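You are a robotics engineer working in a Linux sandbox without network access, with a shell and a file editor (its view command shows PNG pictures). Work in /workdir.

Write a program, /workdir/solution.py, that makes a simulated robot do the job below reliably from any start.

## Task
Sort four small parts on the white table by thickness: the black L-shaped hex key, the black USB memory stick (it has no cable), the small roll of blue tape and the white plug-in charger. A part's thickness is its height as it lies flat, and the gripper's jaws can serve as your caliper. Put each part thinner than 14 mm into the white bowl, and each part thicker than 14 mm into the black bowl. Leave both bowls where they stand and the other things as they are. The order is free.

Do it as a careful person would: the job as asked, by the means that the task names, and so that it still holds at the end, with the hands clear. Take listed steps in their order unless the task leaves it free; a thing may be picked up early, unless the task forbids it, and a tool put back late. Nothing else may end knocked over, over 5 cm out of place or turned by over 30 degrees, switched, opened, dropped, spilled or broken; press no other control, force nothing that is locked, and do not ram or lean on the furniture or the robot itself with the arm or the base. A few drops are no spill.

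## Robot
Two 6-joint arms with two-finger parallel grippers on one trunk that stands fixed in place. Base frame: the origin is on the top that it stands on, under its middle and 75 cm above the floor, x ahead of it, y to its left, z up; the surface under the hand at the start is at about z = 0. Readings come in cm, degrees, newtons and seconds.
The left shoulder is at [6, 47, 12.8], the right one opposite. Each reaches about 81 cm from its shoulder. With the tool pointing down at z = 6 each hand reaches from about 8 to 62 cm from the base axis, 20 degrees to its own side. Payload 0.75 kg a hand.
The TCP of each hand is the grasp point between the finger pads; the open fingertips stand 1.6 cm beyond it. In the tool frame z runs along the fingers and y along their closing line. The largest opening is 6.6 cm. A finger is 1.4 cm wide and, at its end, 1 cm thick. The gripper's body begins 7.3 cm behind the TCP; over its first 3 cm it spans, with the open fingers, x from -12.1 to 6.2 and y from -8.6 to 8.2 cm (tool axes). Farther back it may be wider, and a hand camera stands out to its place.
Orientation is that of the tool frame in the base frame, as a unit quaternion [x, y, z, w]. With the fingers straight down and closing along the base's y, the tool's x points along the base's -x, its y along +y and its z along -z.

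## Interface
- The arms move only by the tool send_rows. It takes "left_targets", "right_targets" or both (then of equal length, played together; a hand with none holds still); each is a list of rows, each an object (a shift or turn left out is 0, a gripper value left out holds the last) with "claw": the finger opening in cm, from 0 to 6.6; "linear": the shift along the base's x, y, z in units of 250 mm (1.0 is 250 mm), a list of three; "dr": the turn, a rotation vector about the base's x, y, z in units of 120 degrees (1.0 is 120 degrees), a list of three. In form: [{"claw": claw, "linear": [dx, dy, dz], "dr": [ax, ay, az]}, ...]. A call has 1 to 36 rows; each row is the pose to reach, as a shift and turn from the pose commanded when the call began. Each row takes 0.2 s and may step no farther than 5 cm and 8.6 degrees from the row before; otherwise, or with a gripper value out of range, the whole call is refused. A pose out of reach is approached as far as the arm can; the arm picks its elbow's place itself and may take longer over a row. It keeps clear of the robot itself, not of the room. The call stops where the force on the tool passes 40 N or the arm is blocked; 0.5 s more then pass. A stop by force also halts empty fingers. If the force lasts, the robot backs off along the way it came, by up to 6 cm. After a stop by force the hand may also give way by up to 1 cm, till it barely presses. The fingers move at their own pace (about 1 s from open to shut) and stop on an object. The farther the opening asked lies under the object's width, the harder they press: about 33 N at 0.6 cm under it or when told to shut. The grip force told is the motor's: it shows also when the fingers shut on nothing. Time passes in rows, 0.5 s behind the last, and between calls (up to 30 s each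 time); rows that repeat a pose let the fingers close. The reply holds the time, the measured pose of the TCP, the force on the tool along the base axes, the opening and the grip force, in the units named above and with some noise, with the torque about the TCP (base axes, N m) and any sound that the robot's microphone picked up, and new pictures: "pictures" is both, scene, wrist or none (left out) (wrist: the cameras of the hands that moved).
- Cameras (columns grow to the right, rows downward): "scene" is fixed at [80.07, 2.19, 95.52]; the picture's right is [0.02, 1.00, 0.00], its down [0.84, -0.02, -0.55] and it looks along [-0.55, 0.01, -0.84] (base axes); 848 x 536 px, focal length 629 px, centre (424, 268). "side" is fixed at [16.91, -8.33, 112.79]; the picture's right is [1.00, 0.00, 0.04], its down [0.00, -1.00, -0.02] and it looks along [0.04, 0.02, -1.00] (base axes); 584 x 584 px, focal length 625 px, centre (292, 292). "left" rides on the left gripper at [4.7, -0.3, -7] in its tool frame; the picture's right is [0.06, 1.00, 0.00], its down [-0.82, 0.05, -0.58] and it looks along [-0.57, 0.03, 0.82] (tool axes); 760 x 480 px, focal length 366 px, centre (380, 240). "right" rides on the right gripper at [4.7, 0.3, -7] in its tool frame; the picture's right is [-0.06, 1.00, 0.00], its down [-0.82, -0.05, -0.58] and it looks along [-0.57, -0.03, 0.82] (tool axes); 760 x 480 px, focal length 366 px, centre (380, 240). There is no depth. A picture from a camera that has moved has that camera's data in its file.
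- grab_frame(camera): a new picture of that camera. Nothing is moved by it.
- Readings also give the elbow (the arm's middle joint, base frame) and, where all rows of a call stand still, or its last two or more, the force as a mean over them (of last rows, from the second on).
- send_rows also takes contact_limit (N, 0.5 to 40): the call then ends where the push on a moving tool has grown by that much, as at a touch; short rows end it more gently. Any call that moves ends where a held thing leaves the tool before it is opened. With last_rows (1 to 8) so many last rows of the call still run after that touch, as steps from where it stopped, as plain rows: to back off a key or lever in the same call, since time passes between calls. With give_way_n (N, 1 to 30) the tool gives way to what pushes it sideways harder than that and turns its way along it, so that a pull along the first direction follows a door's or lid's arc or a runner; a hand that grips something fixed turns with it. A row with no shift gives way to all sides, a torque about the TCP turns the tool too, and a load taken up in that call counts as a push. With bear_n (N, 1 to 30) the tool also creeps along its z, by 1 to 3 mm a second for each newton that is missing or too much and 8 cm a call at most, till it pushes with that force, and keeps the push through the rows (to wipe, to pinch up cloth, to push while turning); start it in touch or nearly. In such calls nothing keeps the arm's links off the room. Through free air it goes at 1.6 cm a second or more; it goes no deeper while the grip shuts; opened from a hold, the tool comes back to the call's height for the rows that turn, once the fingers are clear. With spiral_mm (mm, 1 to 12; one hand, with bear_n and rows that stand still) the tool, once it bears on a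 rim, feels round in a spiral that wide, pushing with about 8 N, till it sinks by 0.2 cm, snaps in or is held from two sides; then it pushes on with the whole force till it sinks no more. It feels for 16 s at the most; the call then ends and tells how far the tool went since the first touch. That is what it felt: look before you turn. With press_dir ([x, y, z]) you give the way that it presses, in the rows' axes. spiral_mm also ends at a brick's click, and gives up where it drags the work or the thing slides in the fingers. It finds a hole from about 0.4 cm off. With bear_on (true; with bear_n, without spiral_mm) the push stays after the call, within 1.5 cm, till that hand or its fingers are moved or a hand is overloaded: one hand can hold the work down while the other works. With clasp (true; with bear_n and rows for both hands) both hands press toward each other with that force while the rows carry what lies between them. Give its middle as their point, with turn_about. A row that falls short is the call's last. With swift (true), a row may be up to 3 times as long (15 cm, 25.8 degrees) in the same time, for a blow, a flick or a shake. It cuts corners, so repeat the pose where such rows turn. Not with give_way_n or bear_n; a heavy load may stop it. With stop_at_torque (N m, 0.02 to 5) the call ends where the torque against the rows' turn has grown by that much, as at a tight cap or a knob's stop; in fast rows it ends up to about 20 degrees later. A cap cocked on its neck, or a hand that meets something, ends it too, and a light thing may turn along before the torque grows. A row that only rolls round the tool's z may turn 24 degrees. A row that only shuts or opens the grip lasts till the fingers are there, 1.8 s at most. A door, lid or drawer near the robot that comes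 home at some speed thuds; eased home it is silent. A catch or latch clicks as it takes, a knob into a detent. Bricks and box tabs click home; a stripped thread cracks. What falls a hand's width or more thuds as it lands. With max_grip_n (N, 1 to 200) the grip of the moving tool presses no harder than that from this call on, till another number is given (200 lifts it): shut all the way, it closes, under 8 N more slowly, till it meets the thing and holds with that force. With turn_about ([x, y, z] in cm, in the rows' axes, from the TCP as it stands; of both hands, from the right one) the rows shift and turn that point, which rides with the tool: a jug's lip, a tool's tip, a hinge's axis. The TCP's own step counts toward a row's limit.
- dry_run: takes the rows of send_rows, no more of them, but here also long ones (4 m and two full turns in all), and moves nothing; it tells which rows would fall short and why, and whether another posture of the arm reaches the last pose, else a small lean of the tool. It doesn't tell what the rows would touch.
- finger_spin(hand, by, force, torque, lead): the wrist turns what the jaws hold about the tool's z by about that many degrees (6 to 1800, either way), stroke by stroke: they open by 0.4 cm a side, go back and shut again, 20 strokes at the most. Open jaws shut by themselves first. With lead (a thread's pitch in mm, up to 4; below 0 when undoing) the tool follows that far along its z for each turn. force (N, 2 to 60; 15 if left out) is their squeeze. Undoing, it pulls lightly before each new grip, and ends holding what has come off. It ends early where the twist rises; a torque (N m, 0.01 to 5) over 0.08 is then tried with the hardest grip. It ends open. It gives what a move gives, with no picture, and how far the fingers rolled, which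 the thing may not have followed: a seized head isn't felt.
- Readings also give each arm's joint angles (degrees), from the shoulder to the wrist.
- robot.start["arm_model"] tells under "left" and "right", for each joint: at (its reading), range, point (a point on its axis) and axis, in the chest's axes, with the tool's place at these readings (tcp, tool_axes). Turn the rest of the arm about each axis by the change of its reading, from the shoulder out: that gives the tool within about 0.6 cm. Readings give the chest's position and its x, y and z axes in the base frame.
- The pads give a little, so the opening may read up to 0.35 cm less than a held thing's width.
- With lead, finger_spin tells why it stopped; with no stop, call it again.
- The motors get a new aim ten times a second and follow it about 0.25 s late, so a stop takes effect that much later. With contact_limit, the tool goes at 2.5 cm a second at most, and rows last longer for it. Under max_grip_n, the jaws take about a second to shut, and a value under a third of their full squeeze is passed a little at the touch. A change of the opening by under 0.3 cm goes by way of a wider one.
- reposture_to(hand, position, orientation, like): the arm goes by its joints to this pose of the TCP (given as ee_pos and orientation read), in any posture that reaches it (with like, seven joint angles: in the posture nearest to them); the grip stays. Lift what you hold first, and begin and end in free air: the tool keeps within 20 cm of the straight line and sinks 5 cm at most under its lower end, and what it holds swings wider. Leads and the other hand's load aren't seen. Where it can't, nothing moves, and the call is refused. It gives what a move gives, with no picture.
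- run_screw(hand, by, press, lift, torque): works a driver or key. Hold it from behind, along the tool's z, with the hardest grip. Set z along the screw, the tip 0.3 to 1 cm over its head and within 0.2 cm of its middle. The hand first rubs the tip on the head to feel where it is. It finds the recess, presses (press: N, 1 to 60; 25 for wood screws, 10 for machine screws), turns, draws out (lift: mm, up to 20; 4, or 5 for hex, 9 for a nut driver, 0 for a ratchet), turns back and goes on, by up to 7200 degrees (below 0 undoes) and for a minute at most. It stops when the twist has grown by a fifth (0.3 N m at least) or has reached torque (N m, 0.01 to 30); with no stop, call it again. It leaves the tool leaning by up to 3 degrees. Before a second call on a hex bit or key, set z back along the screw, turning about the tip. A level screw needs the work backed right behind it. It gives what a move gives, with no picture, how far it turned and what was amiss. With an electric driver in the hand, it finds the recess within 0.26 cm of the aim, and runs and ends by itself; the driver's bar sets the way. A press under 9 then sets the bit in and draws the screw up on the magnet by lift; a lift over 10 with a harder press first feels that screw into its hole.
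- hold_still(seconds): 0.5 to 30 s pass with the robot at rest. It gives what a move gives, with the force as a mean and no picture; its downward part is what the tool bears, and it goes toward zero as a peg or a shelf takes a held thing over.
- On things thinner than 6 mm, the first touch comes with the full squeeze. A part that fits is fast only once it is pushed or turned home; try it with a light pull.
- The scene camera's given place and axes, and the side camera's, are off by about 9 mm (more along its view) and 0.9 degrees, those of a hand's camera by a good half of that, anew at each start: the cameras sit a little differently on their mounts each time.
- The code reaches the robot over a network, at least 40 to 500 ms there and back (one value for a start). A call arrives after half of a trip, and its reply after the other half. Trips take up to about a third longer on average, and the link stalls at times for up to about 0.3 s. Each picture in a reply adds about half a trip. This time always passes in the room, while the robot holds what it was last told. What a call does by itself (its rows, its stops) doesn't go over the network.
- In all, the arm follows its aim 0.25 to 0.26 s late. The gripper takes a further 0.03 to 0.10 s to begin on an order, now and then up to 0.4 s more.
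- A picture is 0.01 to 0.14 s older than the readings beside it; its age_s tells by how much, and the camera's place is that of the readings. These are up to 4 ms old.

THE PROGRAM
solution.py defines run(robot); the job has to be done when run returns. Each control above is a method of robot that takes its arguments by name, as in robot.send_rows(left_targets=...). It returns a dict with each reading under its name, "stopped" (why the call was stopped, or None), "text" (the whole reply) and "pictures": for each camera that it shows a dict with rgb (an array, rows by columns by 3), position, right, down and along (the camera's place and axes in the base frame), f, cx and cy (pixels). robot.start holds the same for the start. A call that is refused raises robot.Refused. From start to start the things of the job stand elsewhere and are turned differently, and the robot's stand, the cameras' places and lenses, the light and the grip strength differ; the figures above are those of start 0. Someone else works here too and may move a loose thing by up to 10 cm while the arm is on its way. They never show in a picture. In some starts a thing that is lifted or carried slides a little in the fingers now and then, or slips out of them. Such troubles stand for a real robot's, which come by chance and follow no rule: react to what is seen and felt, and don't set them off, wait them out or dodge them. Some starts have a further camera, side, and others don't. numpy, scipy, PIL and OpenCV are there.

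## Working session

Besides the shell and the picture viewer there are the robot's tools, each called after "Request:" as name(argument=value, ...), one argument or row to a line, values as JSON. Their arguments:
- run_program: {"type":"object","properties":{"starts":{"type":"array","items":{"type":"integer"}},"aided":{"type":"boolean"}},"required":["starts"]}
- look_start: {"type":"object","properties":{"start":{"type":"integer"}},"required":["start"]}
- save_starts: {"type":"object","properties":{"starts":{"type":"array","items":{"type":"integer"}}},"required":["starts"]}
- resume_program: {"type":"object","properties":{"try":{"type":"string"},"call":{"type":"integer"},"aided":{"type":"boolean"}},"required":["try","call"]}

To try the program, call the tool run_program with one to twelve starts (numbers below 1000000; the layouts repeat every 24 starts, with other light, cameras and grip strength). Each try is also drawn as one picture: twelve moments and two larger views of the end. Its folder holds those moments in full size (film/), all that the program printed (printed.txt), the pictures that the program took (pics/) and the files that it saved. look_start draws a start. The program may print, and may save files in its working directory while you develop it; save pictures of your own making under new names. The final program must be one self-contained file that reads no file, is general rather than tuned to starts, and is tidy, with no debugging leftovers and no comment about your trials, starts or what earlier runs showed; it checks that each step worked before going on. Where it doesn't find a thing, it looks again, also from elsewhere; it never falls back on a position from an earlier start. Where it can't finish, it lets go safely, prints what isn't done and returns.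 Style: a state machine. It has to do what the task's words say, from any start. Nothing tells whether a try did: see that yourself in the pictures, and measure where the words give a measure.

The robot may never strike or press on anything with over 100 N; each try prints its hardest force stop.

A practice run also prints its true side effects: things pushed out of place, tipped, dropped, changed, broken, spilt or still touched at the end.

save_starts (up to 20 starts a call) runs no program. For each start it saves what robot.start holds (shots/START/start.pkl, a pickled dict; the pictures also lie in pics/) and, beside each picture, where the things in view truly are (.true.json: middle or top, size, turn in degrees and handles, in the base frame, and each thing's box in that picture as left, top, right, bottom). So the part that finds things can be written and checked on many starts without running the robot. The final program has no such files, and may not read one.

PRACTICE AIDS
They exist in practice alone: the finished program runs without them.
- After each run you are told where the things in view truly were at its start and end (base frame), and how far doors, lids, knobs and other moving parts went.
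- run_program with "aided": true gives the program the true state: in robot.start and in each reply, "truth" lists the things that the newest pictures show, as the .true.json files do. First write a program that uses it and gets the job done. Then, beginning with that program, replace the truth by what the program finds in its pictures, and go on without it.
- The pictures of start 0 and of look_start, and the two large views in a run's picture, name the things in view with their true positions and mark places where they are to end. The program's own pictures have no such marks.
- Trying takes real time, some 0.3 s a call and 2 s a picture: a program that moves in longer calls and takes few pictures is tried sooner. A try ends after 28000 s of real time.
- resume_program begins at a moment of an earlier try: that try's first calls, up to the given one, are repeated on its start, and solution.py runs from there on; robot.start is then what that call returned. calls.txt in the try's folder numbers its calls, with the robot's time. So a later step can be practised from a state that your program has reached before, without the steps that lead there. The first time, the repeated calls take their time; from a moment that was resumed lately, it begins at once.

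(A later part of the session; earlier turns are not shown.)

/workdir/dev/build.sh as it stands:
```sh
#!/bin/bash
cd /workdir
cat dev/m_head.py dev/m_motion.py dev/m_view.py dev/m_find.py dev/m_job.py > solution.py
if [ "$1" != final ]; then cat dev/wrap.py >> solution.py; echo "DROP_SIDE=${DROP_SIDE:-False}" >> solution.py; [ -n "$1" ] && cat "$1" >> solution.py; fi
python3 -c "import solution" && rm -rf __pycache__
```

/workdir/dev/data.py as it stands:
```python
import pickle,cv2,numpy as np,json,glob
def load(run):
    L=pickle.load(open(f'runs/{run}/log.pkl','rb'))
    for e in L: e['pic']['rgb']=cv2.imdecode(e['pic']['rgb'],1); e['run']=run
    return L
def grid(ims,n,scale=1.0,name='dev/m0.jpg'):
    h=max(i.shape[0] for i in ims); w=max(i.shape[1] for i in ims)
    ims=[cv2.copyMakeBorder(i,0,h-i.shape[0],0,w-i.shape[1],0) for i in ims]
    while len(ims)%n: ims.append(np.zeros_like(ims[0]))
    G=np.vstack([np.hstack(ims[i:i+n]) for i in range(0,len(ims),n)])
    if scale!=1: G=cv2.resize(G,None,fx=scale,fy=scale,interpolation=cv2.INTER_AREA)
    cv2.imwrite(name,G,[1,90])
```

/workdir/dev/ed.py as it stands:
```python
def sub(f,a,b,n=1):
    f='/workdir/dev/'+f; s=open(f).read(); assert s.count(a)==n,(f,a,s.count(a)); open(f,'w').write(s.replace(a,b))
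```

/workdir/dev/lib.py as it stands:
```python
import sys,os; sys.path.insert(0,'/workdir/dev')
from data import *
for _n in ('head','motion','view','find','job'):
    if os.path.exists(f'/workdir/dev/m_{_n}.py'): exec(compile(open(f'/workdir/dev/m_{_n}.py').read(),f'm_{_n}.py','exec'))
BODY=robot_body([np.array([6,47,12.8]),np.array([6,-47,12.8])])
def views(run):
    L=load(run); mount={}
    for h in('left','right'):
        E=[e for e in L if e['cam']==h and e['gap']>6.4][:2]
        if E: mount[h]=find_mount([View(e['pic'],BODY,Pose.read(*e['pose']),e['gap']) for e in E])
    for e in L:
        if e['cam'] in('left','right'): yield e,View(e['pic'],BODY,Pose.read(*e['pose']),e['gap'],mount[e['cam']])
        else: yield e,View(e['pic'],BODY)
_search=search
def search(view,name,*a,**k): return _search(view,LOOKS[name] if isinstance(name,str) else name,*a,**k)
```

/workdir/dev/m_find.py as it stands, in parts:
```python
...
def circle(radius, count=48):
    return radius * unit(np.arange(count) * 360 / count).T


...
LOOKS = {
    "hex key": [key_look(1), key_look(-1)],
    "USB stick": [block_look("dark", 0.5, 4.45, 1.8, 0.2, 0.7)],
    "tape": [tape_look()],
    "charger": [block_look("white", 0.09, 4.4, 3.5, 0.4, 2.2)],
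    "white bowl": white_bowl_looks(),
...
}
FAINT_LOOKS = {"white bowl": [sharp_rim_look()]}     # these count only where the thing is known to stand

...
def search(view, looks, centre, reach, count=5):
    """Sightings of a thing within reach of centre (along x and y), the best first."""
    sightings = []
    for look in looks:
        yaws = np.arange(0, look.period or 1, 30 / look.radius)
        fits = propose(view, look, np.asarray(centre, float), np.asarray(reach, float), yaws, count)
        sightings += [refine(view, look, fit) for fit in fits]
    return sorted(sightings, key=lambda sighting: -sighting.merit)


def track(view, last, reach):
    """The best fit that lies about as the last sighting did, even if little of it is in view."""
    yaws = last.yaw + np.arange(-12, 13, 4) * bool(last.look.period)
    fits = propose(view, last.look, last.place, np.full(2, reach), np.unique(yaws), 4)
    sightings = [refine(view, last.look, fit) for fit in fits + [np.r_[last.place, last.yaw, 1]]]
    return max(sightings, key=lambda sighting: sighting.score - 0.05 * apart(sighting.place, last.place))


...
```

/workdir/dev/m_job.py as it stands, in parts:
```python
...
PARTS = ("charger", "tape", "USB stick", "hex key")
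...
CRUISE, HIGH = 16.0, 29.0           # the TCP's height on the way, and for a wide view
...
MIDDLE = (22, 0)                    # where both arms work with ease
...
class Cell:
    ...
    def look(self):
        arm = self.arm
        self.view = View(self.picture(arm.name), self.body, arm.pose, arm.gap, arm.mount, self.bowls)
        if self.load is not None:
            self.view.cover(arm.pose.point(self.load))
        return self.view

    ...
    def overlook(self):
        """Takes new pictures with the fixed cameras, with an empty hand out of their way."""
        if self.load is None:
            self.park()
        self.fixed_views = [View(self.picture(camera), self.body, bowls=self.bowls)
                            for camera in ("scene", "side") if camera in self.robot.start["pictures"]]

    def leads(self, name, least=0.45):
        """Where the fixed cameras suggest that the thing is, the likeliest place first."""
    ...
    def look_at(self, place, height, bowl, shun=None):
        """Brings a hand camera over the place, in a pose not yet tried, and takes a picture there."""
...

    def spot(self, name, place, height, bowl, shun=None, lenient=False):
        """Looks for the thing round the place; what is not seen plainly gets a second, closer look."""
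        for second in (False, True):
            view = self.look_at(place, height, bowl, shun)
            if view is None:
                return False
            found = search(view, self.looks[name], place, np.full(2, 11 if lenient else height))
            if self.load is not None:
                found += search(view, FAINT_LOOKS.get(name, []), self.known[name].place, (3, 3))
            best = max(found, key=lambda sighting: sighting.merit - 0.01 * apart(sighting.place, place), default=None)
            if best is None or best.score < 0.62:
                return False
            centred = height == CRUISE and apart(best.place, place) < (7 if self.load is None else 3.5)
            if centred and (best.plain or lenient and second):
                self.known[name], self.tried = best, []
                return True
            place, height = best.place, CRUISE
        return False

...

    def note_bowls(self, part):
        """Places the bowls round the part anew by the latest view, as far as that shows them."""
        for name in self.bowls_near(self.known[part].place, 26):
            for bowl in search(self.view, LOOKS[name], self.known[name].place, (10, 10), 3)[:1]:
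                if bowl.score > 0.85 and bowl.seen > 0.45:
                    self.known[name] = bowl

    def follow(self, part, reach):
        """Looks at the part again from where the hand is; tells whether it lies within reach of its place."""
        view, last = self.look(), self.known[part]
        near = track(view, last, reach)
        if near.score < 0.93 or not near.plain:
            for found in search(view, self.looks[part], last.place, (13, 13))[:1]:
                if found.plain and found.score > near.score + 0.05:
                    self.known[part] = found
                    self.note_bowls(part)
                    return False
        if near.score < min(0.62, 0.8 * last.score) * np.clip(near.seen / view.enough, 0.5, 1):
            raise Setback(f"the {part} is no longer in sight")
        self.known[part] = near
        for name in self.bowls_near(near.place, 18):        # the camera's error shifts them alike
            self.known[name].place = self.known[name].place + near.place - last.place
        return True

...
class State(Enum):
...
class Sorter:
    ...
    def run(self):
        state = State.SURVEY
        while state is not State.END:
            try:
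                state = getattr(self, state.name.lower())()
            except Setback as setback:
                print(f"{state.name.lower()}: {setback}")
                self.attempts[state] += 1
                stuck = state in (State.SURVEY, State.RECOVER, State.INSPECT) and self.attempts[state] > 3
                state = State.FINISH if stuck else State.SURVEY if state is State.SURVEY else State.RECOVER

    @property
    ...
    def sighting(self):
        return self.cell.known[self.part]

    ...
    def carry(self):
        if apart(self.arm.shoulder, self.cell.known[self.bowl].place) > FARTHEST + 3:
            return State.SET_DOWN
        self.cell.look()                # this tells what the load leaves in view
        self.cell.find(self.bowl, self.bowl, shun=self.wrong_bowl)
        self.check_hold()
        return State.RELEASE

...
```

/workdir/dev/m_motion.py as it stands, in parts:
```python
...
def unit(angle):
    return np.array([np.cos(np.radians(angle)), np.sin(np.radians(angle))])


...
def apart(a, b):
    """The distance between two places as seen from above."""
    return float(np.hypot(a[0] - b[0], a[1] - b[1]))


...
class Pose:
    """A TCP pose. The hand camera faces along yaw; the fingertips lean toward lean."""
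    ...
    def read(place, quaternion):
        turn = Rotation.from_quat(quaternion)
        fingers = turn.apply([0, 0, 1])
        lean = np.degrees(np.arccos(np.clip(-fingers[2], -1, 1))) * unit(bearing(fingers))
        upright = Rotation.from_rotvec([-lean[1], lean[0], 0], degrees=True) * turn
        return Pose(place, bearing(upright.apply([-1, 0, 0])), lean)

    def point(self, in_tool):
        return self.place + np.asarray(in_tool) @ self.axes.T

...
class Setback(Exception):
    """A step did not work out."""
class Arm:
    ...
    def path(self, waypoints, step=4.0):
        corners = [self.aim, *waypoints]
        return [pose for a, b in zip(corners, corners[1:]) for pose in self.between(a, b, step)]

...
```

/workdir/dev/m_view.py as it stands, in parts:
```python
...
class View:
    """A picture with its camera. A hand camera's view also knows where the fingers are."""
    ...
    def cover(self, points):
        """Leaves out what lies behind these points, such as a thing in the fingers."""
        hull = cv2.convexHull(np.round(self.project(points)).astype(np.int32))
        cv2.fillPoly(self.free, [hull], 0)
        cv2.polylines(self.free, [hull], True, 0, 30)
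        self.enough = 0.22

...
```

View /workdir/dev/m1.jpg

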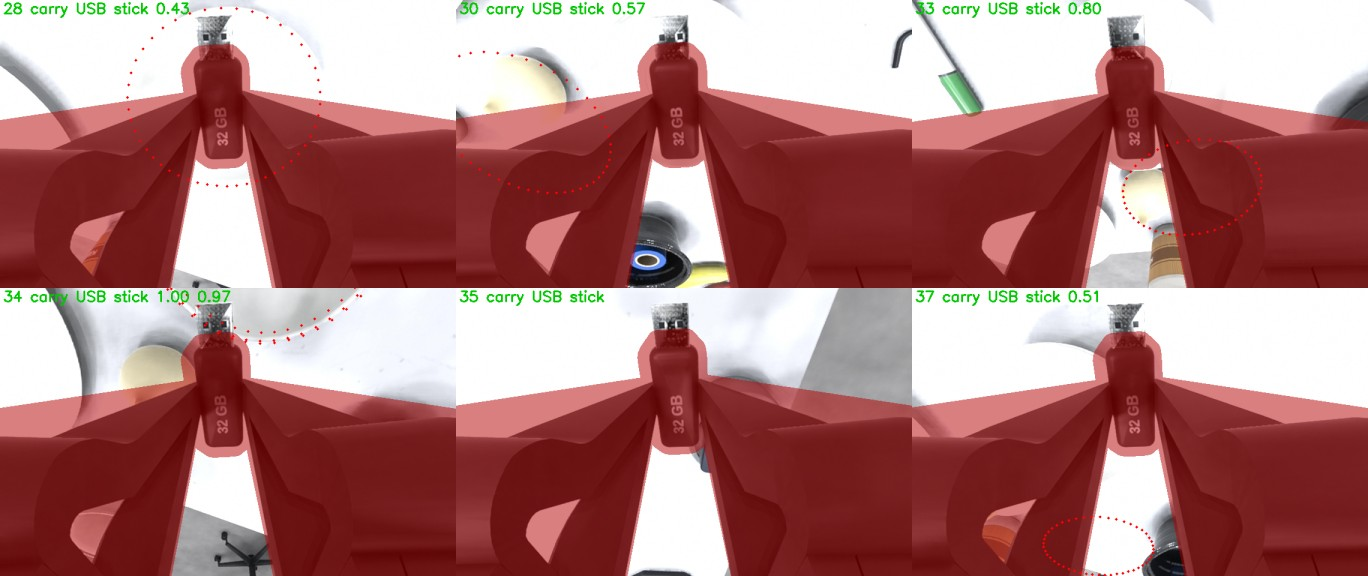

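View /workdir/dev/m0.jpg

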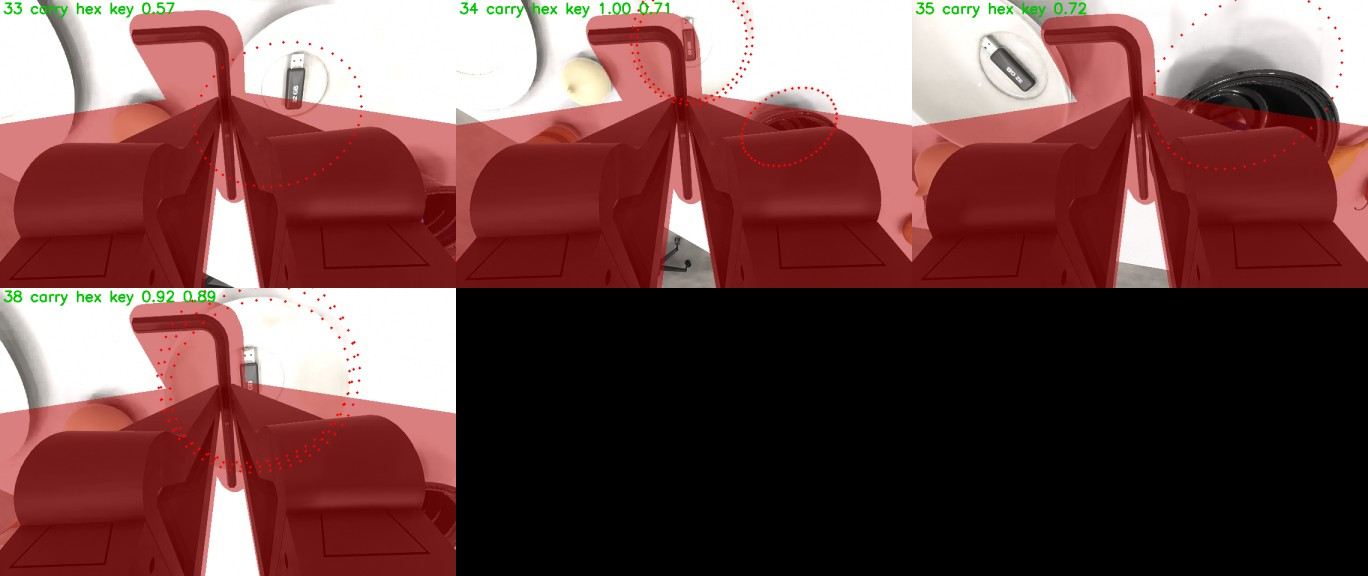

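```bash
cd /workdir/dev; cat > /tmp/e3.py <<'EOF'
import sys; sys.path.insert(0,'/workdir/dev')
from ed import sub
s=open('m_job.py').read()
a=s.index('    def spot(self, name'); b=s.index('    def note_bowls(self')
new='''    def best(self, sightings, place):
        return max(sightings, key=lambda sighting: sighting.merit - 0.01 * apart(sighting.place, place), default=None)

    def spot(self, name, place, height, bowl, lenient=False):
        """Looks for the thing round the place; what is not seen plainly gets a second, closer look."""
        for second in (False, True):
            view = self.look_at(place, height, bowl)
            best = view and likeliest(search(view, self.looks[name], place, 11 if lenient else height), place)
            if best is None or best.score < 0.62:
                return False
            if height == CRUISE and apart(best.place, place) < 7 and (best.plain or lenient and second):
                self.known[name], self.tried = best, []
                return True
            place, height = best.place, CRUISE
        return False

    def likely_places(self, name):
        """Where to look and from what height: where the thing was last, then at fresh leads."""
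        if name in self.known:
            yield self.known[name].place, CRUISE
            yield self.known[name].place, HIGH
        self.overlook()
        for lead in self.leads(name)[:4]:
            yield lead.place, CRUISE

    def find(self, name, bowl):
        """Finds the thing with an empty hand's camera; bowl is where the hand has to go afterwards.

        After the likely places come the bowls' rims, which hide a part from the fixed cameras, a second
        look where it was, and at last the whole table.
        """
        last = [self.known[name].place] if name in self.known else []
        if any(self.spot(name, place, height, bowl) for place, height in self.likely_places(name)):
            return
        rims = [spot for each in self.bowls if name in PARTS for spot in each.centre + circle(each.top + 1, 6)]
        for place in sorted(last + rims, key=lambda spot: apart(spot, (last + [MIDDLE])[0])):
            if self.spot(name, place, CRUISE, bowl, lenient=True):
                return
        for y, x in itertools.product((-34, -14, 8, 30), (14, 32, 50)):
            if self.spot(name, np.array([x, y], float), HIGH, bowl):
                return
        if name in PARTS:
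            self.known.pop(name, None)
        raise Setback(f"the {name} was not found")

    def find_past_load(self, bowl, shun):
        """Little of a bowl shows past a load, so a sighting counts only where it bears out a likely place."""
        self.look()                     # this tells what the load leaves in view
        for place, height in self.likely_places(bowl):
            view = apart(place, self.known[bowl].place) < 14 and self.look_at(place, height, bowl, shun)
            if view:
                found = search(view, LOOKS[bowl], place, 11) + search(view, FAINT_LOOKS.get(bowl, []), place, 3)
                best = likeliest(found, place)
                if best and best.plain and apart(best.place, place) < 4.5:
                    self.known[bowl], self.tried = best, []
                    return
        raise Setback(f"the {bowl} was not found")

'''
new=new[new.index('    def spot('):]
s=s[:a]+new+s[b:]
open('m_job.py','w').write(s)
sub('m_job.py','''        self.cell.look()                # this tells what the load leaves in view
        self.cell.find(self.bowl, self.bowl, shun=self.wrong_bowl)''','''        self.cell.find_past_load(self.bowl, shun=self.wrong_bowl)''')
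sub('m_job.py','self.known[name].place, (10, 10), 3)','self.known[name].place, 10, 3)')
sub('m_job.py','last.place, (13, 13))','last.place, 13)')
sub('m_find.py','np.asarray(centre, float), np.asarray(reach, float), yaws, count)','np.asarray(centre, float), reach * np.ones(2), yaws, count)')
sub('m_find.py','''def track(view, last, reach):''','''def likeliest(sightings, place):
    """The best of the sightings of a thing that is expected at this place, if there are any."""
    return max(sightings, key=lambda sighting: sighting.merit - 0.01 * apart(sighting.place, place), default=None)


def track(view, last, reach):''')
sub('m_find.py','# these count only where the thing is known to stand','# these count only where the thing is expected')
EOF
python3 /tmp/e3.py; grep -n "cell.spot\|cell.find\|\.spot(" m_job.py; grep -n "def propose" -A8 m_find.py
```

```text
272:        if any(self.spot(name, place, height, bowl) for place, height in self.likely_places(name)):
276:            if self.spot(name, place, CRUISE, bowl, lenient=True):
279:            if self.spot(name, np.array([x, y], float), HIGH, bowl):
520:            cell.find(name, name)
532:        self.cell.find(self.part, self.bowl)
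605:        self.cell.find_past_load(self.bowl, shun=self.wrong_bowl)
653:        cell.find(self.bowl, self.bowl)
692:                if distance(lead.outline, cell.body).min() > 1.5 and cell.spot(part, lead.place, CRUISE, bowl):
221:def propose(view, look, centre, reach, yaws, count):
222-    """Rough fits: where the edges in a plan view run as the outline does."""
223-    scale = 4.0 if look.is_bowl else 5.0 if view.hand is None else 7.0
224-    margin = int(np.ceil(look.radius * scale)) + 1
225-    corner, size = centre - reach - margin / scale, 2 * (reach + margin / scale) * np.ones(2)
226-    plan, free = (view.plan(image, corner, size, look.upper[:, 2].mean(), 2 * scale)
227-                  for image in (view.channels[look.channel], view.free))
228-    free = cv2.erode(free, np.ones((9, 9)))[::2, ::2] > 0.99
229-    along_y, along_x = np.gradient(cv2.GaussianBlur(plan, (0, 0), 1.6)[::2, ::2])
```

```bash
cd /workdir; cat > dev/ev_moved.py <<'EOF'
from lib import *
import glob
NM={'white bowl':'cereal bowl','black bowl':'takeout bowl'}
S=pickle.load(open('/tmp/loaded.pkl','rb'))
for e in S: e['pic']=dict(e['pic'],rgb=cv2.imdecode(e['pic']['rgb'],1))
S=S[int(sys.argv[1])::2]
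for d in sorted(glob.glob('runs/036_*'))[int(sys.argv[1])::2]:
    S+=[dict(e,run=d) for e in load(d[5:]) if e['load'] is not None and e['cam'] in('left','right')]
rng=np.random.default_rng(0); n=ok=wrong=m=0
def judge(v,name,place):
    f=_search(v,LOOKS[name],place,11)+_search(v,FAINT_LOOKS.get(name,[]),place,3)
    b=likeliest(f,place)
    return b if b and b.plain and apart(b.place,place)<4.5 else None
from lib import _search
for e in S:
    name='black bowl' if e['part'] in('tape','charger') else 'white bowl'
    P=Pose.read(*e['pose']); b=np.array(e['truth'][NM[name]]['centre'][:2])
    if apart(P.place,b)>12: continue
    v=View(e['pic'],BODY,P,e['gap'],e['mount']); v.cover(P.point(e['load']))
    x=judge(v,name,b+rng.normal(0,.7,2)); n+=1
    ref=b
    if x:
        ok+=1
        if apart(x.place,b)>2.3: print('off',e['run'],e['i'],(x.place-b).round(1),x.look.channel,round(x.score,2),round(x.seen,2))
        ref=x.place
    for k in range(3):
        p=ref+rng.uniform(5,10)*unit(rng.uniform(0,360)); x=judge(v,name,p); m+=1
        if x and apart(x.place,ref)>1.5: wrong+=1; print('WRONG',e['run'],e['i'],name,(p-b).round(1),(x.place-b).round(1),x.look.channel,round(x.score,2),round(x.seen,2))
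print(n,ok,m,wrong)
EOF
(OMP_NUM_THREADS=1 timeout 560 python3 dev/ev_moved.py 0 > /tmp/o0.txt 2>&1 &  OMP_NUM_THREADS=1 timeout 560 python3 dev/ev_moved.py 1 > /tmp/o1.txt 2>&1; wait); cat /tmp/o0.txt /tmp/o1.txt
```

```text
off 030_start129 56 [-2.4 -0.8] cream 0.8 0.29
158 147 474 0
150 144 450 0
```

```bash
cd /workdir/dev; cat > /tmp/e4.py <<'EOF'
import sys; sys.path.insert(0,'/workdir/dev')
from ed import sub
sub('m_job.py','''        state = State.SURVEY
        while state is not State.END:
            try:
                state = getattr(self, state.name.lower())()
            except Setback as setback:
                print(f"{state.name.lower()}: {setback}")
                self.attempts[state] += 1
                stuck = state in (State.SURVEY, State.RECOVER, State.INSPECT) and self.attempts[state] > 3
                state = State.FINISH if stuck else State.SURVEY if state is State.SURVEY else State.RECOVER
''','''        state, setbacks = State.SURVEY, Counter()
        while state is not State.END:
            try:
                following = getattr(self, state.name.lower())()
                setbacks[state] = 0
            except Setback as setback:
                print(f"{state.name.lower()}: {setback}")
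                setbacks[state] += 1
                if state in (State.SURVEY, State.RECOVER, State.INSPECT) and setbacks[state] > 3:
                    following = State.FINISH
                else:
                    following = State.SURVEY if state is State.SURVEY else State.RECOVER
            state = following
''')
EOF
python3 /tmp/e4.py; cd ..; dev/build.sh
```

```text
(no output)
```

Request:
run_program(
  starts=[150,152,158,159,160,161,162,163,164,166,167,169],
  aided=true,
)

```text
start 150: the program ran to its end; ended at 315 s after 257 calls; force stops 0; side effects: none; picture: runs/037_start150/film.png
truly, at the start (base frame, cm): usb stick middle [22.4, -8.5, 0.5], turned -151.0 degrees; cereal bowl middle [40.8, -18.5, 3.4], turned 0.0 degrees; usb charger middle [18.0, 15.3, 1.2], turned 169.0 degrees; takeout bowl middle [52.0, 8.6, 3.5], turned -20.0 degrees; insulating tape middle [31.9, -0.2, 1.0], turned 118.0 degrees; hex key middle [13.6, -18.2, 0.3], turned 11.0 degrees; banana middle [44.5, 24.2, 1.6]; chilli middle [40.9, 32.8, 0.9], turned 0.0 degrees; marker pen middle [35.1, -38.0, 0.9], turned 0.0 degrees; onion middle [56.1, -20.0, 3.9], turned 10.0 degrees; raisin bagel middle [41.0, 44.3, 1.9]; paper cup middle [70.1, -18.0, 5.6], turned 0.0 degrees
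truly, at the end (base frame, cm): usb stick middle [40.3, -18.6, 1.3], turned -142.0 degrees; cereal bowl middle [40.8, -18.5, 3.4], turned 0.0 degrees; usb charger middle [50.7, 10.2, 1.6], turned 144.0 degrees; takeout bowl middle [52.0, 8.6, 3.5], turned -20.0 degrees; insulating tape middle [51.0, 9.8, 3.8], turned 159.0 degrees; hex key middle [39.6, -17.5, 2.9], turned 52.0 degrees; potato middle [29.9, 55.9, 2.6], turned 70.0 degrees; raisin bagel middle [41.0, 44.3, 1.9]; marker pen middle [35.1, -38.0, 0.9], turned 0.0 degrees; chilli middle [40.9, 32.8, 0.9], turned 0.0 degrees; wide usb plug middle [24.6, 68.8, 0.3], turned -140.0 degrees; banana middle [44.5, 24.2, 1.6]; dinner plate middle [63.1, -40.0, 1.3], turned 0.0 degrees
charger: 23 mm thick, for the black bowl
tape: 19 mm thick, for the black bowl
USB stick: 9 mm thick, for the white bowl
hex key: 5 mm thick, for the white bowl
all four parts are sorted
cpu 35 pics 47

start 152: the program ran to its end; ended at 266 s after 218 calls; force stops 0; side effects: none; picture: runs/037_start152/film.png
truly, at the start (base frame, cm): usb stick middle [12.3, -14.6, 0.5], turned -167.0 degrees; cereal bowl middle [37.8, -15.2, 3.4], turned -178.0 degrees; usb charger middle [21.2, 6.3, 1.2], turned -76.0 degrees; takeout bowl middle [38.8, 8.6, 3.5], turned 2.0 degrees; insulating tape middle [12.2, -6.3, 1.0], turned -10.0 degrees; hex key middle [25.8, -35.1, 0.3], turned 169.0 degrees; marker pen middle [32.0, -41.5, 0.9], turned 0.0 degrees; onion middle [53.0, -23.5, 3.9], turned 10.0 degrees; banana middle [44.5, 24.2, 1.6]; chilli middle [40.9, 32.8, 0.9], turned 0.0 degrees; paper cup middle [67.0, -21.5, 5.6], turned 0.0 degrees; dinner plate middle [60.0, -43.5, 1.3], turned 0.0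 degrees
truly, at the end (base frame, cm): usb stick middle [37.6, -15.3, 1.3], turned -132.0 degrees; cereal bowl middle [37.8, -15.2, 3.4], turned -178.0 degrees; usb charger middle [39.6, 8.4, 1.6], turned -50.0 degrees; takeout bowl middle [38.8, 8.6, 3.5], turned 3.0 degrees; insulating tape middle [39.7, 9.2, 3.8], turned -6.0 degrees; hex key middle [39.1, -15.1, 2.8], turned -132.0 degrees; marker pen middle [32.0, -41.5, 0.9], turned 0.0 degrees; potato middle [29.9, 55.9, 2.6], turned 70.0 degrees; raisin bagel middle [41.0, 44.3, 1.9]; chilli middle [40.9, 32.8, 0.9], turned 0.0 degrees; banana middle [44.5, 24.2, 1.6]; dinner plate middle [60.0, -43.5, 1.3], turned 0.0 degrees; onion middle [53.0, -23.5, 3.9], turned 10.0 degrees
charger: 23 mm thick, for the black bowl
tape: 19 mm thick, for the black bowl
USB stick: 8 mm thick, for the white bowl
hex key: 5 mm thick, for the white bowl
all four parts are sorted
cpu 29 pics 35

start 158: the program ran to its end; ended at 309 s after 223 calls; force stops 0; side effects: none; picture: runs/037_start158/film.png
truly, at the start (base frame, cm): usb stick middle [20.6, -22.1, 0.5], turned 57.0 degrees; cereal bowl middle [33.2, -24.0, 3.4], turned 0.0 degrees; usb charger middle [11.9, 5.5, 1.2], turned -138.0 degrees; takeout bowl middle [40.9, -2.1, 3.5], turned -29.0 degrees; insulating tape middle [9.1, -7.5, 1.0], turned 11.0 degrees; hex key middle [13.6, -35.7, 0.3], turned 11.0 degrees; potato middle [29.9, 45.9, 2.6], turned 70.0 degrees; raisin bagel middle [41.0, 34.3, 1.9]; onion middle [48.2, -30.0, 3.9], turned 10.0 degrees; marker pen middle [27.2, -48.0, 0.9], turned 0.0 degrees; wide usb plug middle [24.6, 58.8, 0.3], turned -140.0 degrees; dinner plate middle [55.2, -50.0, 1.3],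 turned 0.0 degrees; paper cup middle [62.2, -28.0, 5.6], turned 0.0 degrees; chilli middle [40.9, 22.8, 0.9], turned 0.0 degrees; long usb cable middle [53.8, 67.0, 0.2]; cross screwdriver middle [31.0, 76.0, 1.5], turned 8.0 degrees
truly, at the end (base frame, cm): usb stick middle [33.5, -24.2, 1.3], turned 41.0 degrees; cereal bowl middle [33.2, -24.0, 3.4], turned 0.0 degrees; usb charger middle [41.1, -2.6, 1.6], turned -130.0 degrees; takeout bowl middle [40.9, -2.1, 3.5], turned -29.0 degrees; insulating tape middle [41.5, -2.0, 3.8], turned -44.0 degrees; hex key middle [33.9, -24.9, 2.9], turned -142.0 degrees; potato middle [29.9, 45.9, 2.6], turned 70.0 degrees; marker pen middle [27.2, -48.0, 0.9], turned 0.0 degrees; wide usb plug middle [24.6, 58.8, 0.3], turned -140.0 degrees; raisin bagel middle [41.0, 34.3, 1.9]; onion middle [48.2, -30.0, 3.9], turned 10.0 degrees; dinner plate middle [55.2, -50.0, 1.3], turned 0.0 degrees; chilli middle [40.9, 22.8, 0.9], turned 0.0 degrees; cross screwdriver middle [31.0, 76.0, 1.5], turned 8.0 degrees; long usb cable middle [53.8, 67.0, 0.2]; paper cup middle [62.2, -28.0, 5.6], turned 0.0 degrees
charger: 24 mm thick, for the black bowl
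tape: 18 mm thick, for the black bowl
USB stick: 8 mm thick, for the white bowl
hex key: 5 mm thick, for the white bowl
all four parts are sorted
cpu 33 pics 35

start 159: the program ran to its end; ended at 356 s after 235 calls; force stops 0; side effects: none; picture: runs/037_start159/film.png
truly, at the start (base frame, cm): usb stick middle [9.3, -11.8, 0.5], turned 120.0 degrees; cereal bowl middle [32.6, -14.0, 3.4], turned 0.0 degrees; usb charger middle [8.9, 20.0, 1.2], turned -94.0 degrees; takeout bowl middle [32.4, 8.4, 3.5], turned 45.0 degrees; insulating tape middle [10.7, 0.9, 1.0], turned -14.0 degrees; hex key middle [19.7, -17.7, 0.3], turned -121.0 degrees; onion middle [47.6, -20.0, 3.9], turned 10.0 degrees; marker pen middle [26.6, -38.0, 0.9], turned 0.0 degrees; banana middle [44.5, 24.2, 1.6]; paper cup middle [61.6, -18.0, 5.6], turned 0.0 degrees; chilli middle [40.9, 32.8, 0.9], turned 0.0 degrees; dinner plate middle [54.6, -40.0, 1.3], turned 0.0 degrees
truly, at the end (base frame, cm): usb stick middle [32.0, -13.9, 1.3], turned -126.0 degrees; cereal bowl middle [32.6, -14.0, 3.4], turned 0.0 degrees; usb charger middle [32.8, 8.0, 1.6], turned -58.0 degrees; takeout bowl middle [32.4, 8.4, 3.5], turned 45.0 degrees; insulating tape middle [32.7, 8.7, 3.8], turned -48.0 degrees; hex key middle [33.8, -14.5, 2.7], turned -122.0 degrees; potato middle [29.9, 55.9, 2.6], turned 70.0 degrees; marker pen middle [26.6, -38.0, 0.9], turned 0.0 degrees; raisin bagel middle [41.0, 44.3, 1.9]; chilli middle [40.9, 32.8, 0.9], turned 0.0 degrees; dinner plate middle [54.6, -40.0, 1.3], turned 0.0 degrees; banana middle [44.5, 24.2, 1.6]; onion middle [47.6, -20.0, 3.9], turned 10.0 degrees
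approach: the charger is no longer in sight
charger: 24 mm thick, for the black bowl
tape: 19 mm thick, for the black bowl
USB stick: 9 mm thick, for the white bowl
hex key: 5 mm thick, for the white bowl
all four parts are sorted
cpu 33 pics 39

start 160: the program ran to its end; ended at 259 s after 224 calls; force stops 0; side effects: none; picture: runs/037_start160/film.png
truly, at the start (base frame, cm): usb stick middle [18.1, -6.6, 0.5], turned 66.0 degrees; cereal bowl middle [42.6, -15.8, 3.4], turned 5.0 degrees; usb charger middle [15.2, 16.8, 1.2], turned -165.0 degrees; takeout bowl middle [52.8, 8.2, 3.5], turned -25.0 degrees; insulating tape middle [27.1, -4.1, 1.0], turned -29.0 degrees; hex key middle [15.7, -15.6, 0.3], turned 47.0 degrees; banana middle [44.5, 24.2, 1.6]; marker pen middle [36.0, -38.0, 0.9], turned 0.0 degrees; onion middle [57.0, -20.0, 3.9], turned 10.0 degrees; chilli middle [40.9, 32.8, 0.9], turned 0.0 degrees; raisin bagel middle [41.0, 44.3, 1.9]; paper cup middle [71.0, -18.0, 5.6], turned 0.0 degrees
truly, at the end (base frame, cm): usb stick middle [42.3, -15.1, 1.3], turned 54.0 degrees; cereal bowl middle [42.6, -15.7, 3.4], turned 4.0 degrees; usb charger middle [52.1, 10.0, 1.6], turned 142.0 degrees; takeout bowl middle [52.8, 8.2, 3.5], turned -25.0 degrees; insulating tape middle [55.3, 9.7, 3.0], turned -37.0 degrees; hex key middle [43.0, -16.5, 3.6], turned 51.0 degrees; potato middle [29.9, 55.9, 2.6], turned 70.0 degrees; raisin bagel middle [41.0, 44.3, 1.9]; marker pen middle [36.0, -38.0, 0.9], turned 0.0 degrees; chilli middle [40.9, 32.8, 0.9], turned 0.0 degrees; banana middle [44.5, 24.2, 1.6]; dinner plate middle [64.0, -40.0, 1.3], turned 0.0 degrees
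charger: 23 mm thick, for the black bowl
tape: 18 mm thick, for the black bowl
USB stick: 8 mm thick, for the white bowl
hex key: 5 mm thick, for the white bowl
all four parts are sorted
cpu 27 pics 35

start 161: the program ran to its end; ended at 308 s after 221 calls; force stops 0; side effects: none; picture: runs/037_start161/film.png
truly, at the start (base frame, cm): usb stick middle [10.0, -9.2, 0.5], turned -39.0 degrees; cereal bowl middle [36.2, -16.4, 3.4], turned -88.0 degrees; usb charger middle [13.5, 22.1, 1.2], turned 180.0 degrees; takeout bowl middle [40.9, 8.2, 3.5], turned -120.0 degrees; insulating tape middle [10.1, 4.5, 1.0], turned -175.0 degrees; hex key middle [20.5, -18.5, 0.3], turned 11.0 degrees; banana middle [44.5, 24.2, 1.6]; chilli middle [40.9, 32.8, 0.9], turned 0.0 degrees; onion middle [49.9, -20.0, 3.9], turned 10.0 degrees; marker pen middle [28.9, -38.0, 0.9], turned 0.0 degrees; raisin bagel middle [41.0, 44.3, 1.9]
truly, at the end (base frame, cm): usb stick middle [36.4, -15.9, 1.3], turned 44.0 degrees; cereal bowl middle [36.2, -16.4, 3.4], turned -88.0 degrees; usb charger middle [40.7, 8.7, 1.6], turned 132.0 degrees; takeout bowl middle [40.9, 8.2, 3.5], turned -120.0 degrees; insulating tape middle [40.8, 8.0, 3.8], turned 147.0 degrees; hex key middle [36.5, -17.8, 3.6], turned 43.0 degrees; potato middle [29.9, 55.9, 2.6], turned 70.0 degrees; marker pen middle [28.9, -38.0, 0.9], turned 0.0 degrees; raisin bagel middle [41.0, 44.3, 1.9]; chilli middle [40.9, 32.8, 0.9], turned 0.0 degrees; wide usb plug middle [24.6, 68.8, 0.3], turned -140.0 degrees; banana middle [44.5, 24.2, 1.6]; dinner plate middle [56.9, -40.0, 1.3], turned 0.0 degrees; onion middle [49.9, -20.0, 3.9], turned 10.0 degrees
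charger: 24 mm thick, for the black bowl
tape: 19 mm thick, for the black bowl
USB stick: 9 mm thick, for the white bowl
hex key: 5 mm thick, for the white bowl
all four parts are sorted
cpu 30 pics 35

start 162: the program ran to its end; ended at 315 s after 223 calls; force stops 0; side effects: none; picture: runs/037_start162/film.png
truly, at the start (base frame, cm): usb stick middle [15.7, -13.4, 0.5], turned -168.0 degrees; cereal bowl middle [28.7, -19.0, 3.4], turned 0.0 degrees; usb charger middle [9.6, 6.4, 1.2], turned -76.0 degrees; takeout bowl middle [42.1, 4.0, 3.5], turned -173.0 degrees; insulating tape middle [20.9, -4.2, 1.0], turned -162.0 degrees; hex key middle [15.4, -35.6, 0.3], turned 58.0 degrees; raisin bagel middle [36.0, 39.3, 1.9]; onion middle [43.7, -25.0, 3.9], turned 10.0 degrees; potato middle [24.9, 50.9, 2.6], turned 70.0 degrees; marker pen middle [22.7, -43.0, 0.9], turned 0.0 degrees; dinner plate middle [50.7, -45.0, 1.3], turned 0.0 degrees; chilli middle [35.9, 27.8, 0.9], turned 0.0 degrees; paper cup middle [57.7, -23.0, 5.6], turned 0.0 degrees; wide usb plug middle [19.6, 63.8, 0.3], turned -140.0 degrees; banana middle [39.5, 19.2, 1.6]; long usb cable middle [48.8, 72.0, 0.2]
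truly, at the end (base frame, cm): usb stick middle [28.3, -19.3, 1.3], turned -129.0 degrees; cereal bowl middle [28.7, -19.0, 3.4], turned 0.0 degrees; usb charger middle [42.2, 4.1, 1.6], turned -52.0 degrees; takeout bowl middle [42.1, 4.0, 3.5], turned -173.0 degrees; insulating tape middle [41.5, 5.0, 3.8], turned -145.0 degrees; hex key middle [28.4, -18.0, 2.9], turned 50.0 degrees; potato middle [24.9, 50.9, 2.6], turned 70.0 degrees; marker pen middle [22.7, -43.0, 0.9], turned 0.0 degrees; raisin bagel middle [36.0, 39.3, 1.9]; dinner plate middle [50.7, -45.0, 1.3], turned 0.0 degrees; wide usb plug middle [19.6, 63.8, 0.3], turned -140.0 degrees; chilli middle [35.9, 27.8, 0.9], turned 0.0 degrees; onion middle [43.7, -25.0, 3.9], turned 10.0 degrees; banana middle [39.5, 19.2, 1.6]; long usb cable middle [48.8, 72.0, 0.2]; paper cup middle [57.7, -23.0, 5.6], turned 0.0 degrees
charger: 24 mm thick, for the black bowl
tape: 18 mm thick, for the black bowl
USB stick: 8 mm thick, for the white bowl
hex key: 5 mm thick, for the white bowl
all four parts are sorted
cpu 31 pics 35

start 163: the program ran to its end; ended at 323 s after 222 calls; force stops 0; side effects: none; picture: runs/037_start163/film.png
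truly, at the start (base frame, cm): usb stick middle [9.5, -11.1, 0.5], turned -9.0 degrees; cereal bowl middle [17.7, -22.2, 3.4], turned -94.0 degrees; usb charger middle [23.9, 18.4, 1.2], turned 163.0 degrees; takeout bowl middle [39.2, 10.0, 3.5], turned 83.0 degrees; insulating tape middle [10.6, 6.6, 1.0], turned -133.0 degrees; hex key middle [1.2, -16.9, 0.3], turned 163.0 degrees; onion middle [42.0, -20.0, 3.9], turned 10.0 degrees; banana middle [39.5, 24.2, 1.6]; paper cup middle [56.0, -18.0, 5.6], turned 0.0 degrees; marker pen middle [21.0, -38.0, 0.9], turned 0.0 degrees; chilli middle [35.9, 32.8, 0.9], turned 0.0 degrees; dinner plate middle [49.0, -40.0, 1.3], turned 0.0 degrees; raisin bagel middle [36.0, 44.3, 1.9]
truly, at the end (base frame, cm): usb stick middle [17.4, -22.5, 1.3], turned -113.0 degrees; cereal bowl middle [17.7, -22.2, 3.4], turned -94.0 degrees; usb charger middle [38.6, 10.7, 1.6], turned 135.0 degrees; takeout bowl middle [39.2, 10.0, 3.5], turned 83.0 degrees; insulating tape middle [39.4, 10.5, 3.8], turned -116.0 degrees; hex key middle [16.2, -21.9, 2.7], turned 67.0 degrees; raisin bagel middle [36.0, 44.3, 1.9]; potato middle [24.9, 55.9, 2.6], turned 70.0 degrees; marker pen middle [21.0, -38.0, 0.9], turned 0.0 degrees; chilli middle [35.9, 32.8, 0.9], turned 0.0 degrees; dinner plate middle [49.0, -40.0, 1.3], turned 0.0 degrees; banana middle [39.5, 24.2, 1.6]; wide usb plug middle [19.6, 68.8, 0.3], turned -140.0 degrees; onion middle [42.0, -20.0, 3.9], turned 10.0 degrees
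charger: 23 mm thick, for the black bowl
tape: 18 mm thick, for the black bowl
USB stick: 8 mm thick, for the white bowl
hex key: 5 mm thick, for the white bowl
all four parts are sorted
cpu 29 pics 35

start 164: the program ran to its end; ended at 353 s after 215 calls; force stops 0; side effects: none; picture: runs/037_start164/film.png
truly, at the start (base frame, cm): usb stick middle [11.7, -0.8, 0.5], turned 112.0 degrees; cereal bowl middle [31.7, -14.0, 3.4], turned 0.0 degrees; usb charger middle [12.3, 21.8, 1.2], turned -9.0 degrees; takeout bowl middle [42.7, 6.5, 3.5], turned -62.0 degrees; insulating tape middle [19.6, 4.1, 1.0], turned -136.0 degrees; hex key middle [5.8, -20.6, 0.3], turned 130.0 degrees; onion middle [46.7, -20.0, 3.9], turned 10.0 degrees; banana middle [44.5, 24.2, 1.6]; marker pen middle [25.7, -38.0, 0.9], turned 0.0 degrees; chilli middle [40.9, 32.8, 0.9], turned 0.0 degrees; paper cup middle [60.7, -18.0, 5.6], turned 0.0 degrees; raisin bagel middle [41.0, 44.3, 1.9]; dinner plate middle [53.7, -40.0, 1.3], turned 0.0 degrees
truly, at the end (base frame, cm): usb stick middle [31.4, -13.6, 1.3], turned 57.0 degrees; cereal bowl middle [31.7, -14.0, 3.4], turned 0.0 degrees; usb charger middle [42.7, 6.2, 1.6], turned -46.0 degrees; takeout bowl middle [42.7, 6.5, 3.5], turned -62.0 degrees; insulating tape middle [42.6, 7.0, 3.8], turned -120.0 degrees; hex key middle [31.6, -13.2, 2.6], turned 28.0 degrees; potato middle [29.9, 55.9, 2.6], turned 70.0 degrees; marker pen middle [25.7, -38.0, 0.9], turned 0.0 degrees; raisin bagel middle [41.0, 44.3, 1.9]; chilli middle [40.9, 32.8, 0.9], turned 0.0 degrees; dinner plate middle [53.7, -40.0, 1.3], turned 0.0 degrees; banana middle [44.5, 24.2, 1.6]; onion middle [46.7,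 -20.0, 3.9], turned 10.0 degrees
charger: 23 mm thick, for the black bowl
tape: 19 mm thick, for the black bowl
USB stick: 8 mm thick, for the white bowl
hex key: 4 mm thick, for the white bowl
all four parts are sorted
cpu 30 pics 35

start 166: the program ran to its end; ended at 309 s after 220 calls; force stops 0; side effects: none; picture: runs/037_start166/film.png
truly, at the start (base frame, cm): usb stick middle [8.8, -20.9, 0.5], turned 41.0 degrees; cereal bowl middle [35.0, -20.1, 3.4], turned 178.0 degrees; usb charger middle [19.5, 3.8, 1.2], turned -90.0 degrees; takeout bowl middle [42.5, 1.0, 3.5], turned 17.0 degrees; insulating tape middle [12.4, -4.9, 1.0], turned -134.0 degrees; hex key middle [15.9, -36.1, 0.3], turned 86.0 degrees; raisin bagel middle [41.0, 39.3, 1.9]; potato middle [29.9, 50.9, 2.6], turned 70.0 degrees; marker pen middle [28.0, -43.0, 0.9], turned 0.0 degrees; chilli middle [40.9, 27.8, 0.9], turned 0.0 degrees; wide usb plug middle [24.6, 63.8, 0.3], turned -140.0 degrees; dinner plate middle [56.0, -45.0, 1.3], turned 0.0 degrees; onion middle [49.0, -25.0, 3.9], turned 10.0 degrees; banana middle [44.5, 19.2, 1.6]; long usb cable middle [53.8, 72.0, 0.2]; cross screwdriver middle [31.0, 81.0, 1.5], turned 8.0 degrees
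truly, at the end (base frame, cm): usb stick middle [35.2, -19.9, 1.3], turned 40.0 degrees; cereal bowl middle [35.0, -20.1, 3.4], turned 178.0 degrees; usb charger middle [43.1, -0.4, 1.6], turned -48.0 degrees; takeout bowl middle [42.5, 1.0, 3.5], turned 17.0 degrees; insulating tape middle [42.4, 0.7, 3.8], turned -119.0 degrees; hex key middle [34.4, -19.2, 3.3], turned 56.0 degrees; potato middle [29.9, 50.9, 2.6], turned 70.0 degrees; marker pen middle [28.0, -43.0, 0.9], turned 0.0 degrees; raisin bagel middle [41.0, 39.3, 1.9]; wide usb plug middle [24.6, 63.8, 0.3], turned -140.0 degrees; chilli middle [40.9, 27.8, 0.9], turned 0.0 degrees; dinner plate middle [56.0, -45.0, 1.3], turned 0.0 degrees; onion middle [49.0, -25.0, 3.9], turned 10.0 degrees; banana middle [44.5, 19.2, 1.6]; cross screwdriver middle [31.0, 81.0, 1.5], turned 8.0 degrees; long usb cable middle [53.8, 72.0, 0.2]
charger: 23 mm thick, for the black bowl
tape: 19 mm thick, for the black bowl
USB stick: 8 mm thick, for the white bowl
hex key: 5 mm thick, for the white bowl
all four parts are sorted
cpu 28 pics 35

start 167: the program ran to its end; ended at 303 s after 224 calls; force stops 0; side effects: none; picture: runs/037_start167/film.png
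truly, at the start (base frame, cm): usb stick middle [13.7, -13.7, 0.5], turned 139.0 degrees; cereal bowl middle [33.2, -24.9, 3.4], turned 7.0 degrees; usb charger middle [11.1, 1.0, 1.2], turned -154.0 degrees; takeout bowl middle [46.8, 2.7, 3.5], turned -171.0 degrees; insulating tape middle [24.1, -5.3, 1.0], turned 119.0 degrees; hex key middle [18.6, -31.9, 0.3], turned 122.0 degrees; raisin bagel middle [41.0, 44.3, 1.9]; marker pen middle [32.0, -41.0, 0.9], turned 0.0 degrees; potato middle [29.9, 55.9, 2.6], turned 70.0 degrees; chilli middle [40.9, 32.8, 0.9], turned 0.0 degrees; banana middle [44.5, 24.2, 1.6]; dinner plate middle [60.0, -43.0, 1.3], turned 0.0 degrees; wide usb plug middle [24.6, 68.8, 0.3], turned -140.0 degrees; onion middle [53.0, -23.0, 3.9], turned 10.0 degrees; long usb cable middle [53.8, 77.0, 0.2]
truly, at the end (base frame, cm): usb stick middle [33.7, -24.7, 1.3], turned 38.0 degrees; cereal bowl middle [33.2, -24.9, 3.4], turned 7.0 degrees; usb charger middle [46.3, 3.1, 1.6], turned 133.0 degrees; takeout bowl middle [46.8, 2.7, 3.5], turned -171.0 degrees; insulating tape middle [46.2, 2.7, 3.8], turned 96.0 degrees; hex key middle [32.8, -24.5, 2.9], turned 38.0 degrees; potato middle [29.9, 55.9, 2.6], turned 70.0 degrees; marker pen middle [32.0, -41.0, 0.9], turned 0.0 degrees; raisin bagel middle [41.0, 44.3, 1.9]; chilli middle [40.9, 32.8, 0.9], turned 0.0 degrees; wide usb plug middle [24.6, 68.8, 0.3], turned -140.0 degrees; banana middle [44.5, 24.2, 1.6]; dinner plate middle [60.0, -43.0, 1.3], turned 0.0 degrees; onion middle [53.0, -23.0, 3.9], turned 10.0 degrees
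charger: 24 mm thick, for the black bowl
tape: 19 mm thick, for the black bowl
USB stick: 9 mm thick, for the white bowl
hex key: 5 mm thick, for the white bowl
all four parts are sorted
cpu 31 pics 36

start 169: the program ran to its end; ended at 288 s after 232 calls; force stops 0; side effects: none; picture: runs/037_start169/film.png
truly, at the start (base frame, cm): usb stick middle [27.0, -16.5, 0.5], turned 18.0 degrees; cereal bowl middle [43.2, -17.1, 3.4], turned -176.0 degrees; usb charger middle [27.0, 15.6, 1.2], turned -70.0 degrees; takeout bowl middle [42.4, 7.6, 3.5], turned 83.0 degrees; insulating tape middle [18.9, 2.3, 1.0], turned 136.0 degrees; hex key middle [23.3, -27.9, 0.3], turned 55.0 degrees; banana middle [44.5, 24.2, 1.6]; marker pen middle [36.0, -38.0, 0.9], turned 0.0 degrees; onion middle [57.0, -20.0, 3.9], turned 10.0 degrees; chilli middle [40.9, 32.8, 0.9], turned 0.0 degrees
truly, at the end (base frame, cm): usb stick middle [43.4, -17.1, 1.3], turned 36.0 degrees; cereal bowl middle [43.2, -17.1, 3.4], turned -176.0 degrees; usb charger middle [42.9, 7.8, 1.6], turned -49.0 degrees; takeout bowl middle [42.4, 7.6, 3.5], turned 83.0 degrees; insulating tape middle [42.5, 9.0, 3.8], turned 158.0 degrees; hex key middle [43.3, -16.7, 2.6], turned 24.0 degrees; potato middle [29.9, 55.9, 2.6], turned 70.0 degrees; raisin bagel middle [41.0, 44.3, 1.9]; marker pen middle [36.0, -38.0, 0.9], turned 0.0 degrees; chilli middle [40.9, 32.8, 0.9], turned 0.0 degrees; wide usb plug middle [24.6, 68.8, 0.3], turned -140.0 degrees; banana middle [44.5, 24.2, 1.6]; dinner plate middle [64.0, -40.0, 1.3], turned 0.0 degrees
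approach: the charger is no longer in sight
charger: 23 mm thick, for the black bowl
tape: 19 mm thick, for the black bowl
USB stick: 9 mm thick, for the white bowl
hex key: 5 mm thick, for the white bowl
all four parts are sorted
cpu 32 pics 38
```

```bash
cd /workdir; grep -v '^      #' runs/037_start150/trace.txt | sed -n '/FIND USB/,$p' | cut -c1-140
```

```text
FIND USB stick #135 t166
    p23 wrist USB stick: [L0 1.00 s1.00 e[-0.5, 0.7]] [L0 0.57 s1.00 e[-1.8, -0.0]]
    p23 wrist white bowl: [L1 0.41 s0.29 e[-10.0, 2.3]] [L0 0.36 s0.49 e[-8.0, 5.3]]
APPROACH USB stick #139 t174
    p24 track dark: [1.00 s1.00 d[0.1, -0.1]]
    p25 track dark: [1.00 s1.00 d[0.1, -0.1]]
    grasp right pt[0.0, 0.0] roll-37 tilt(0, 0) gap4.1 cost0.3
FEEL_TOP USB stick #144 t180
    p26 track dark: [1.00 s1.00 d[-0.1, -0.3]]
STRADDLE USB stick #161 t199
SEIZE USB stick #176 t215
CARRY USB stick #178 t218
    p28 wrist white bowl: [L0 0.66 s0.53 e[-0.0, 0.6]] [L1 0.62 s0.54 e[-0.0, 0.9]]
    p28 wrist white bowl: [L0 0.97 s0.52 e[-0.3, 0.5]]
RELEASE USB stick #183 t223
CONFIRM USB stick #189 t232
    p29 wrist white bowl: [L0 0.69 s0.77 e[-0.1, 0.6]] [L1 0.48 s0.81 e[-0.6, 0.3]]
    p30 wrist white bowl: [L0 0.51 s0.80 e[-0.1, 0.8]] [L1 0.51 s0.46 e[2.6, -8.6]]
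    p31 wrist white bowl: [L1 0.77 s0.29 e[14.2, -18.4]] [L0 0.54 s1.00 e[-0.1, 0.9]]
    p33 fixed white bowl: [L0 0.85 s1.00 e[1.0, 0.9]] [L1 0.66 s1.00 e[0.2, 0.8]]
    p33 fixed white bowl: [L1 1.00 s1.00 e[0.2, 0.4]] [L0 0.97 s1.00 e[0.3, 0.5]]
    p34 wrist white bowl: [L0 0.86 s0.76 e[-0.1, 0.5]] [L1 0.85 s0.83 e[-0.0, 0.6]]
    p34 inbowl dark 7.6
CHOOSE USB stick #204 t247
FIND hex key #204 t247
    p35 wrist hex key: [L0 1.00 s1.00 e[-0.7, 0.7]] [L1 0.54 s1.00 e[2.9, 5.9]]
APPROACH hex key #207 t251
    p36 track dark: [0.99 s1.00 d[0.2, -0.2]]
    p37 track dark: [1.00 s0.73 d[0.0, -0.1]]
    grasp right pt[1, 0] roll-62 tilt(0, 0) gap2.8 cost0.5
STRADDLE hex key #212 t258
SEIZE hex key #225 t272
CARRY hex key #227 t275
    p39 wrist white bowl: [L1 0.59 s0.40 e[-0.8, 0.4]] [L0 0.50 s0.33 e[0.3, 0.8]]
    p39 wrist white bowl: 
    p40 wrist white bowl: [L1 0.91 s0.48 e[-0.1, 0.9]] [L0 0.83 s0.46 e[-0.0, 0.9]]
    p40 wrist white bowl: [L0 0.98 s0.48 e[-0.2, 1.0]] [L0 0.66 s0.45 e[-3.0, -0.6]]
RELEASE hex key #235 t283
CONFIRM hex key #241 t293
    p41 wrist white bowl: [L0 0.71 s0.74 e[-0.1, 0.6]] [L1 0.67 s0.38 e[11.4, -5.4]]
    p42 wrist white bowl: [L0 0.59 s0.78 e[-0.1, 0.7]] [L1 0.49 s0.44 e[2.6, -9.4]]
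    p43 wrist white bowl: [L1 1.00 s1.00 e[-0.2, 0.9]] [L0 0.92 s1.00 e[-0.1, 0.9]]
    p44 wrist white bowl: [L0 0.75 s0.81 e[0.1, 0.6]] [L0 0.50 s0.80 e[2.1, -0.4]]
    p44 inbowl dark 15.9
CHOOSE hex key #253 t303
INSPECT hex key #253 t303
    p46 fixed USB stick: [L1 0.84 s1.00 e[-41.2, 56.7]] [L1 0.24 s1.00 e[4.0, -18.8]]
    p46 fixed USB stick: [L0 1.00 s0.47 e[-13.9, -31.4]] [L0 0.96 s0.47 e[-11.9, -30.6]]
    p46 fixed charger: [L2 0.58 s1.00 e[-16.2, 22.1]] [L0 0.55 s1.00 e[-13.6, 18.6]]
    p46 fixed charger: [L0 0.66 s1.00 e[-55.8, -2.4]] [L1 0.66 s1.00 e[-2.8, 10.5]]
    p46 fixed hex key: [L1 0.08 s1.00 e[-6.0, -18.6]] [L0 0.06 s1.00 e[-5.5, -18.5]]
    p46 fixed hex key: [L1 0.70 s0.27 e[14.2, 25.3]] [L0 0.20 s1.00 e[-5.3, 39.4]]
    p46 fixed tape: 
    p46 fixed tape: 
FINISH hex key #256 t307
```

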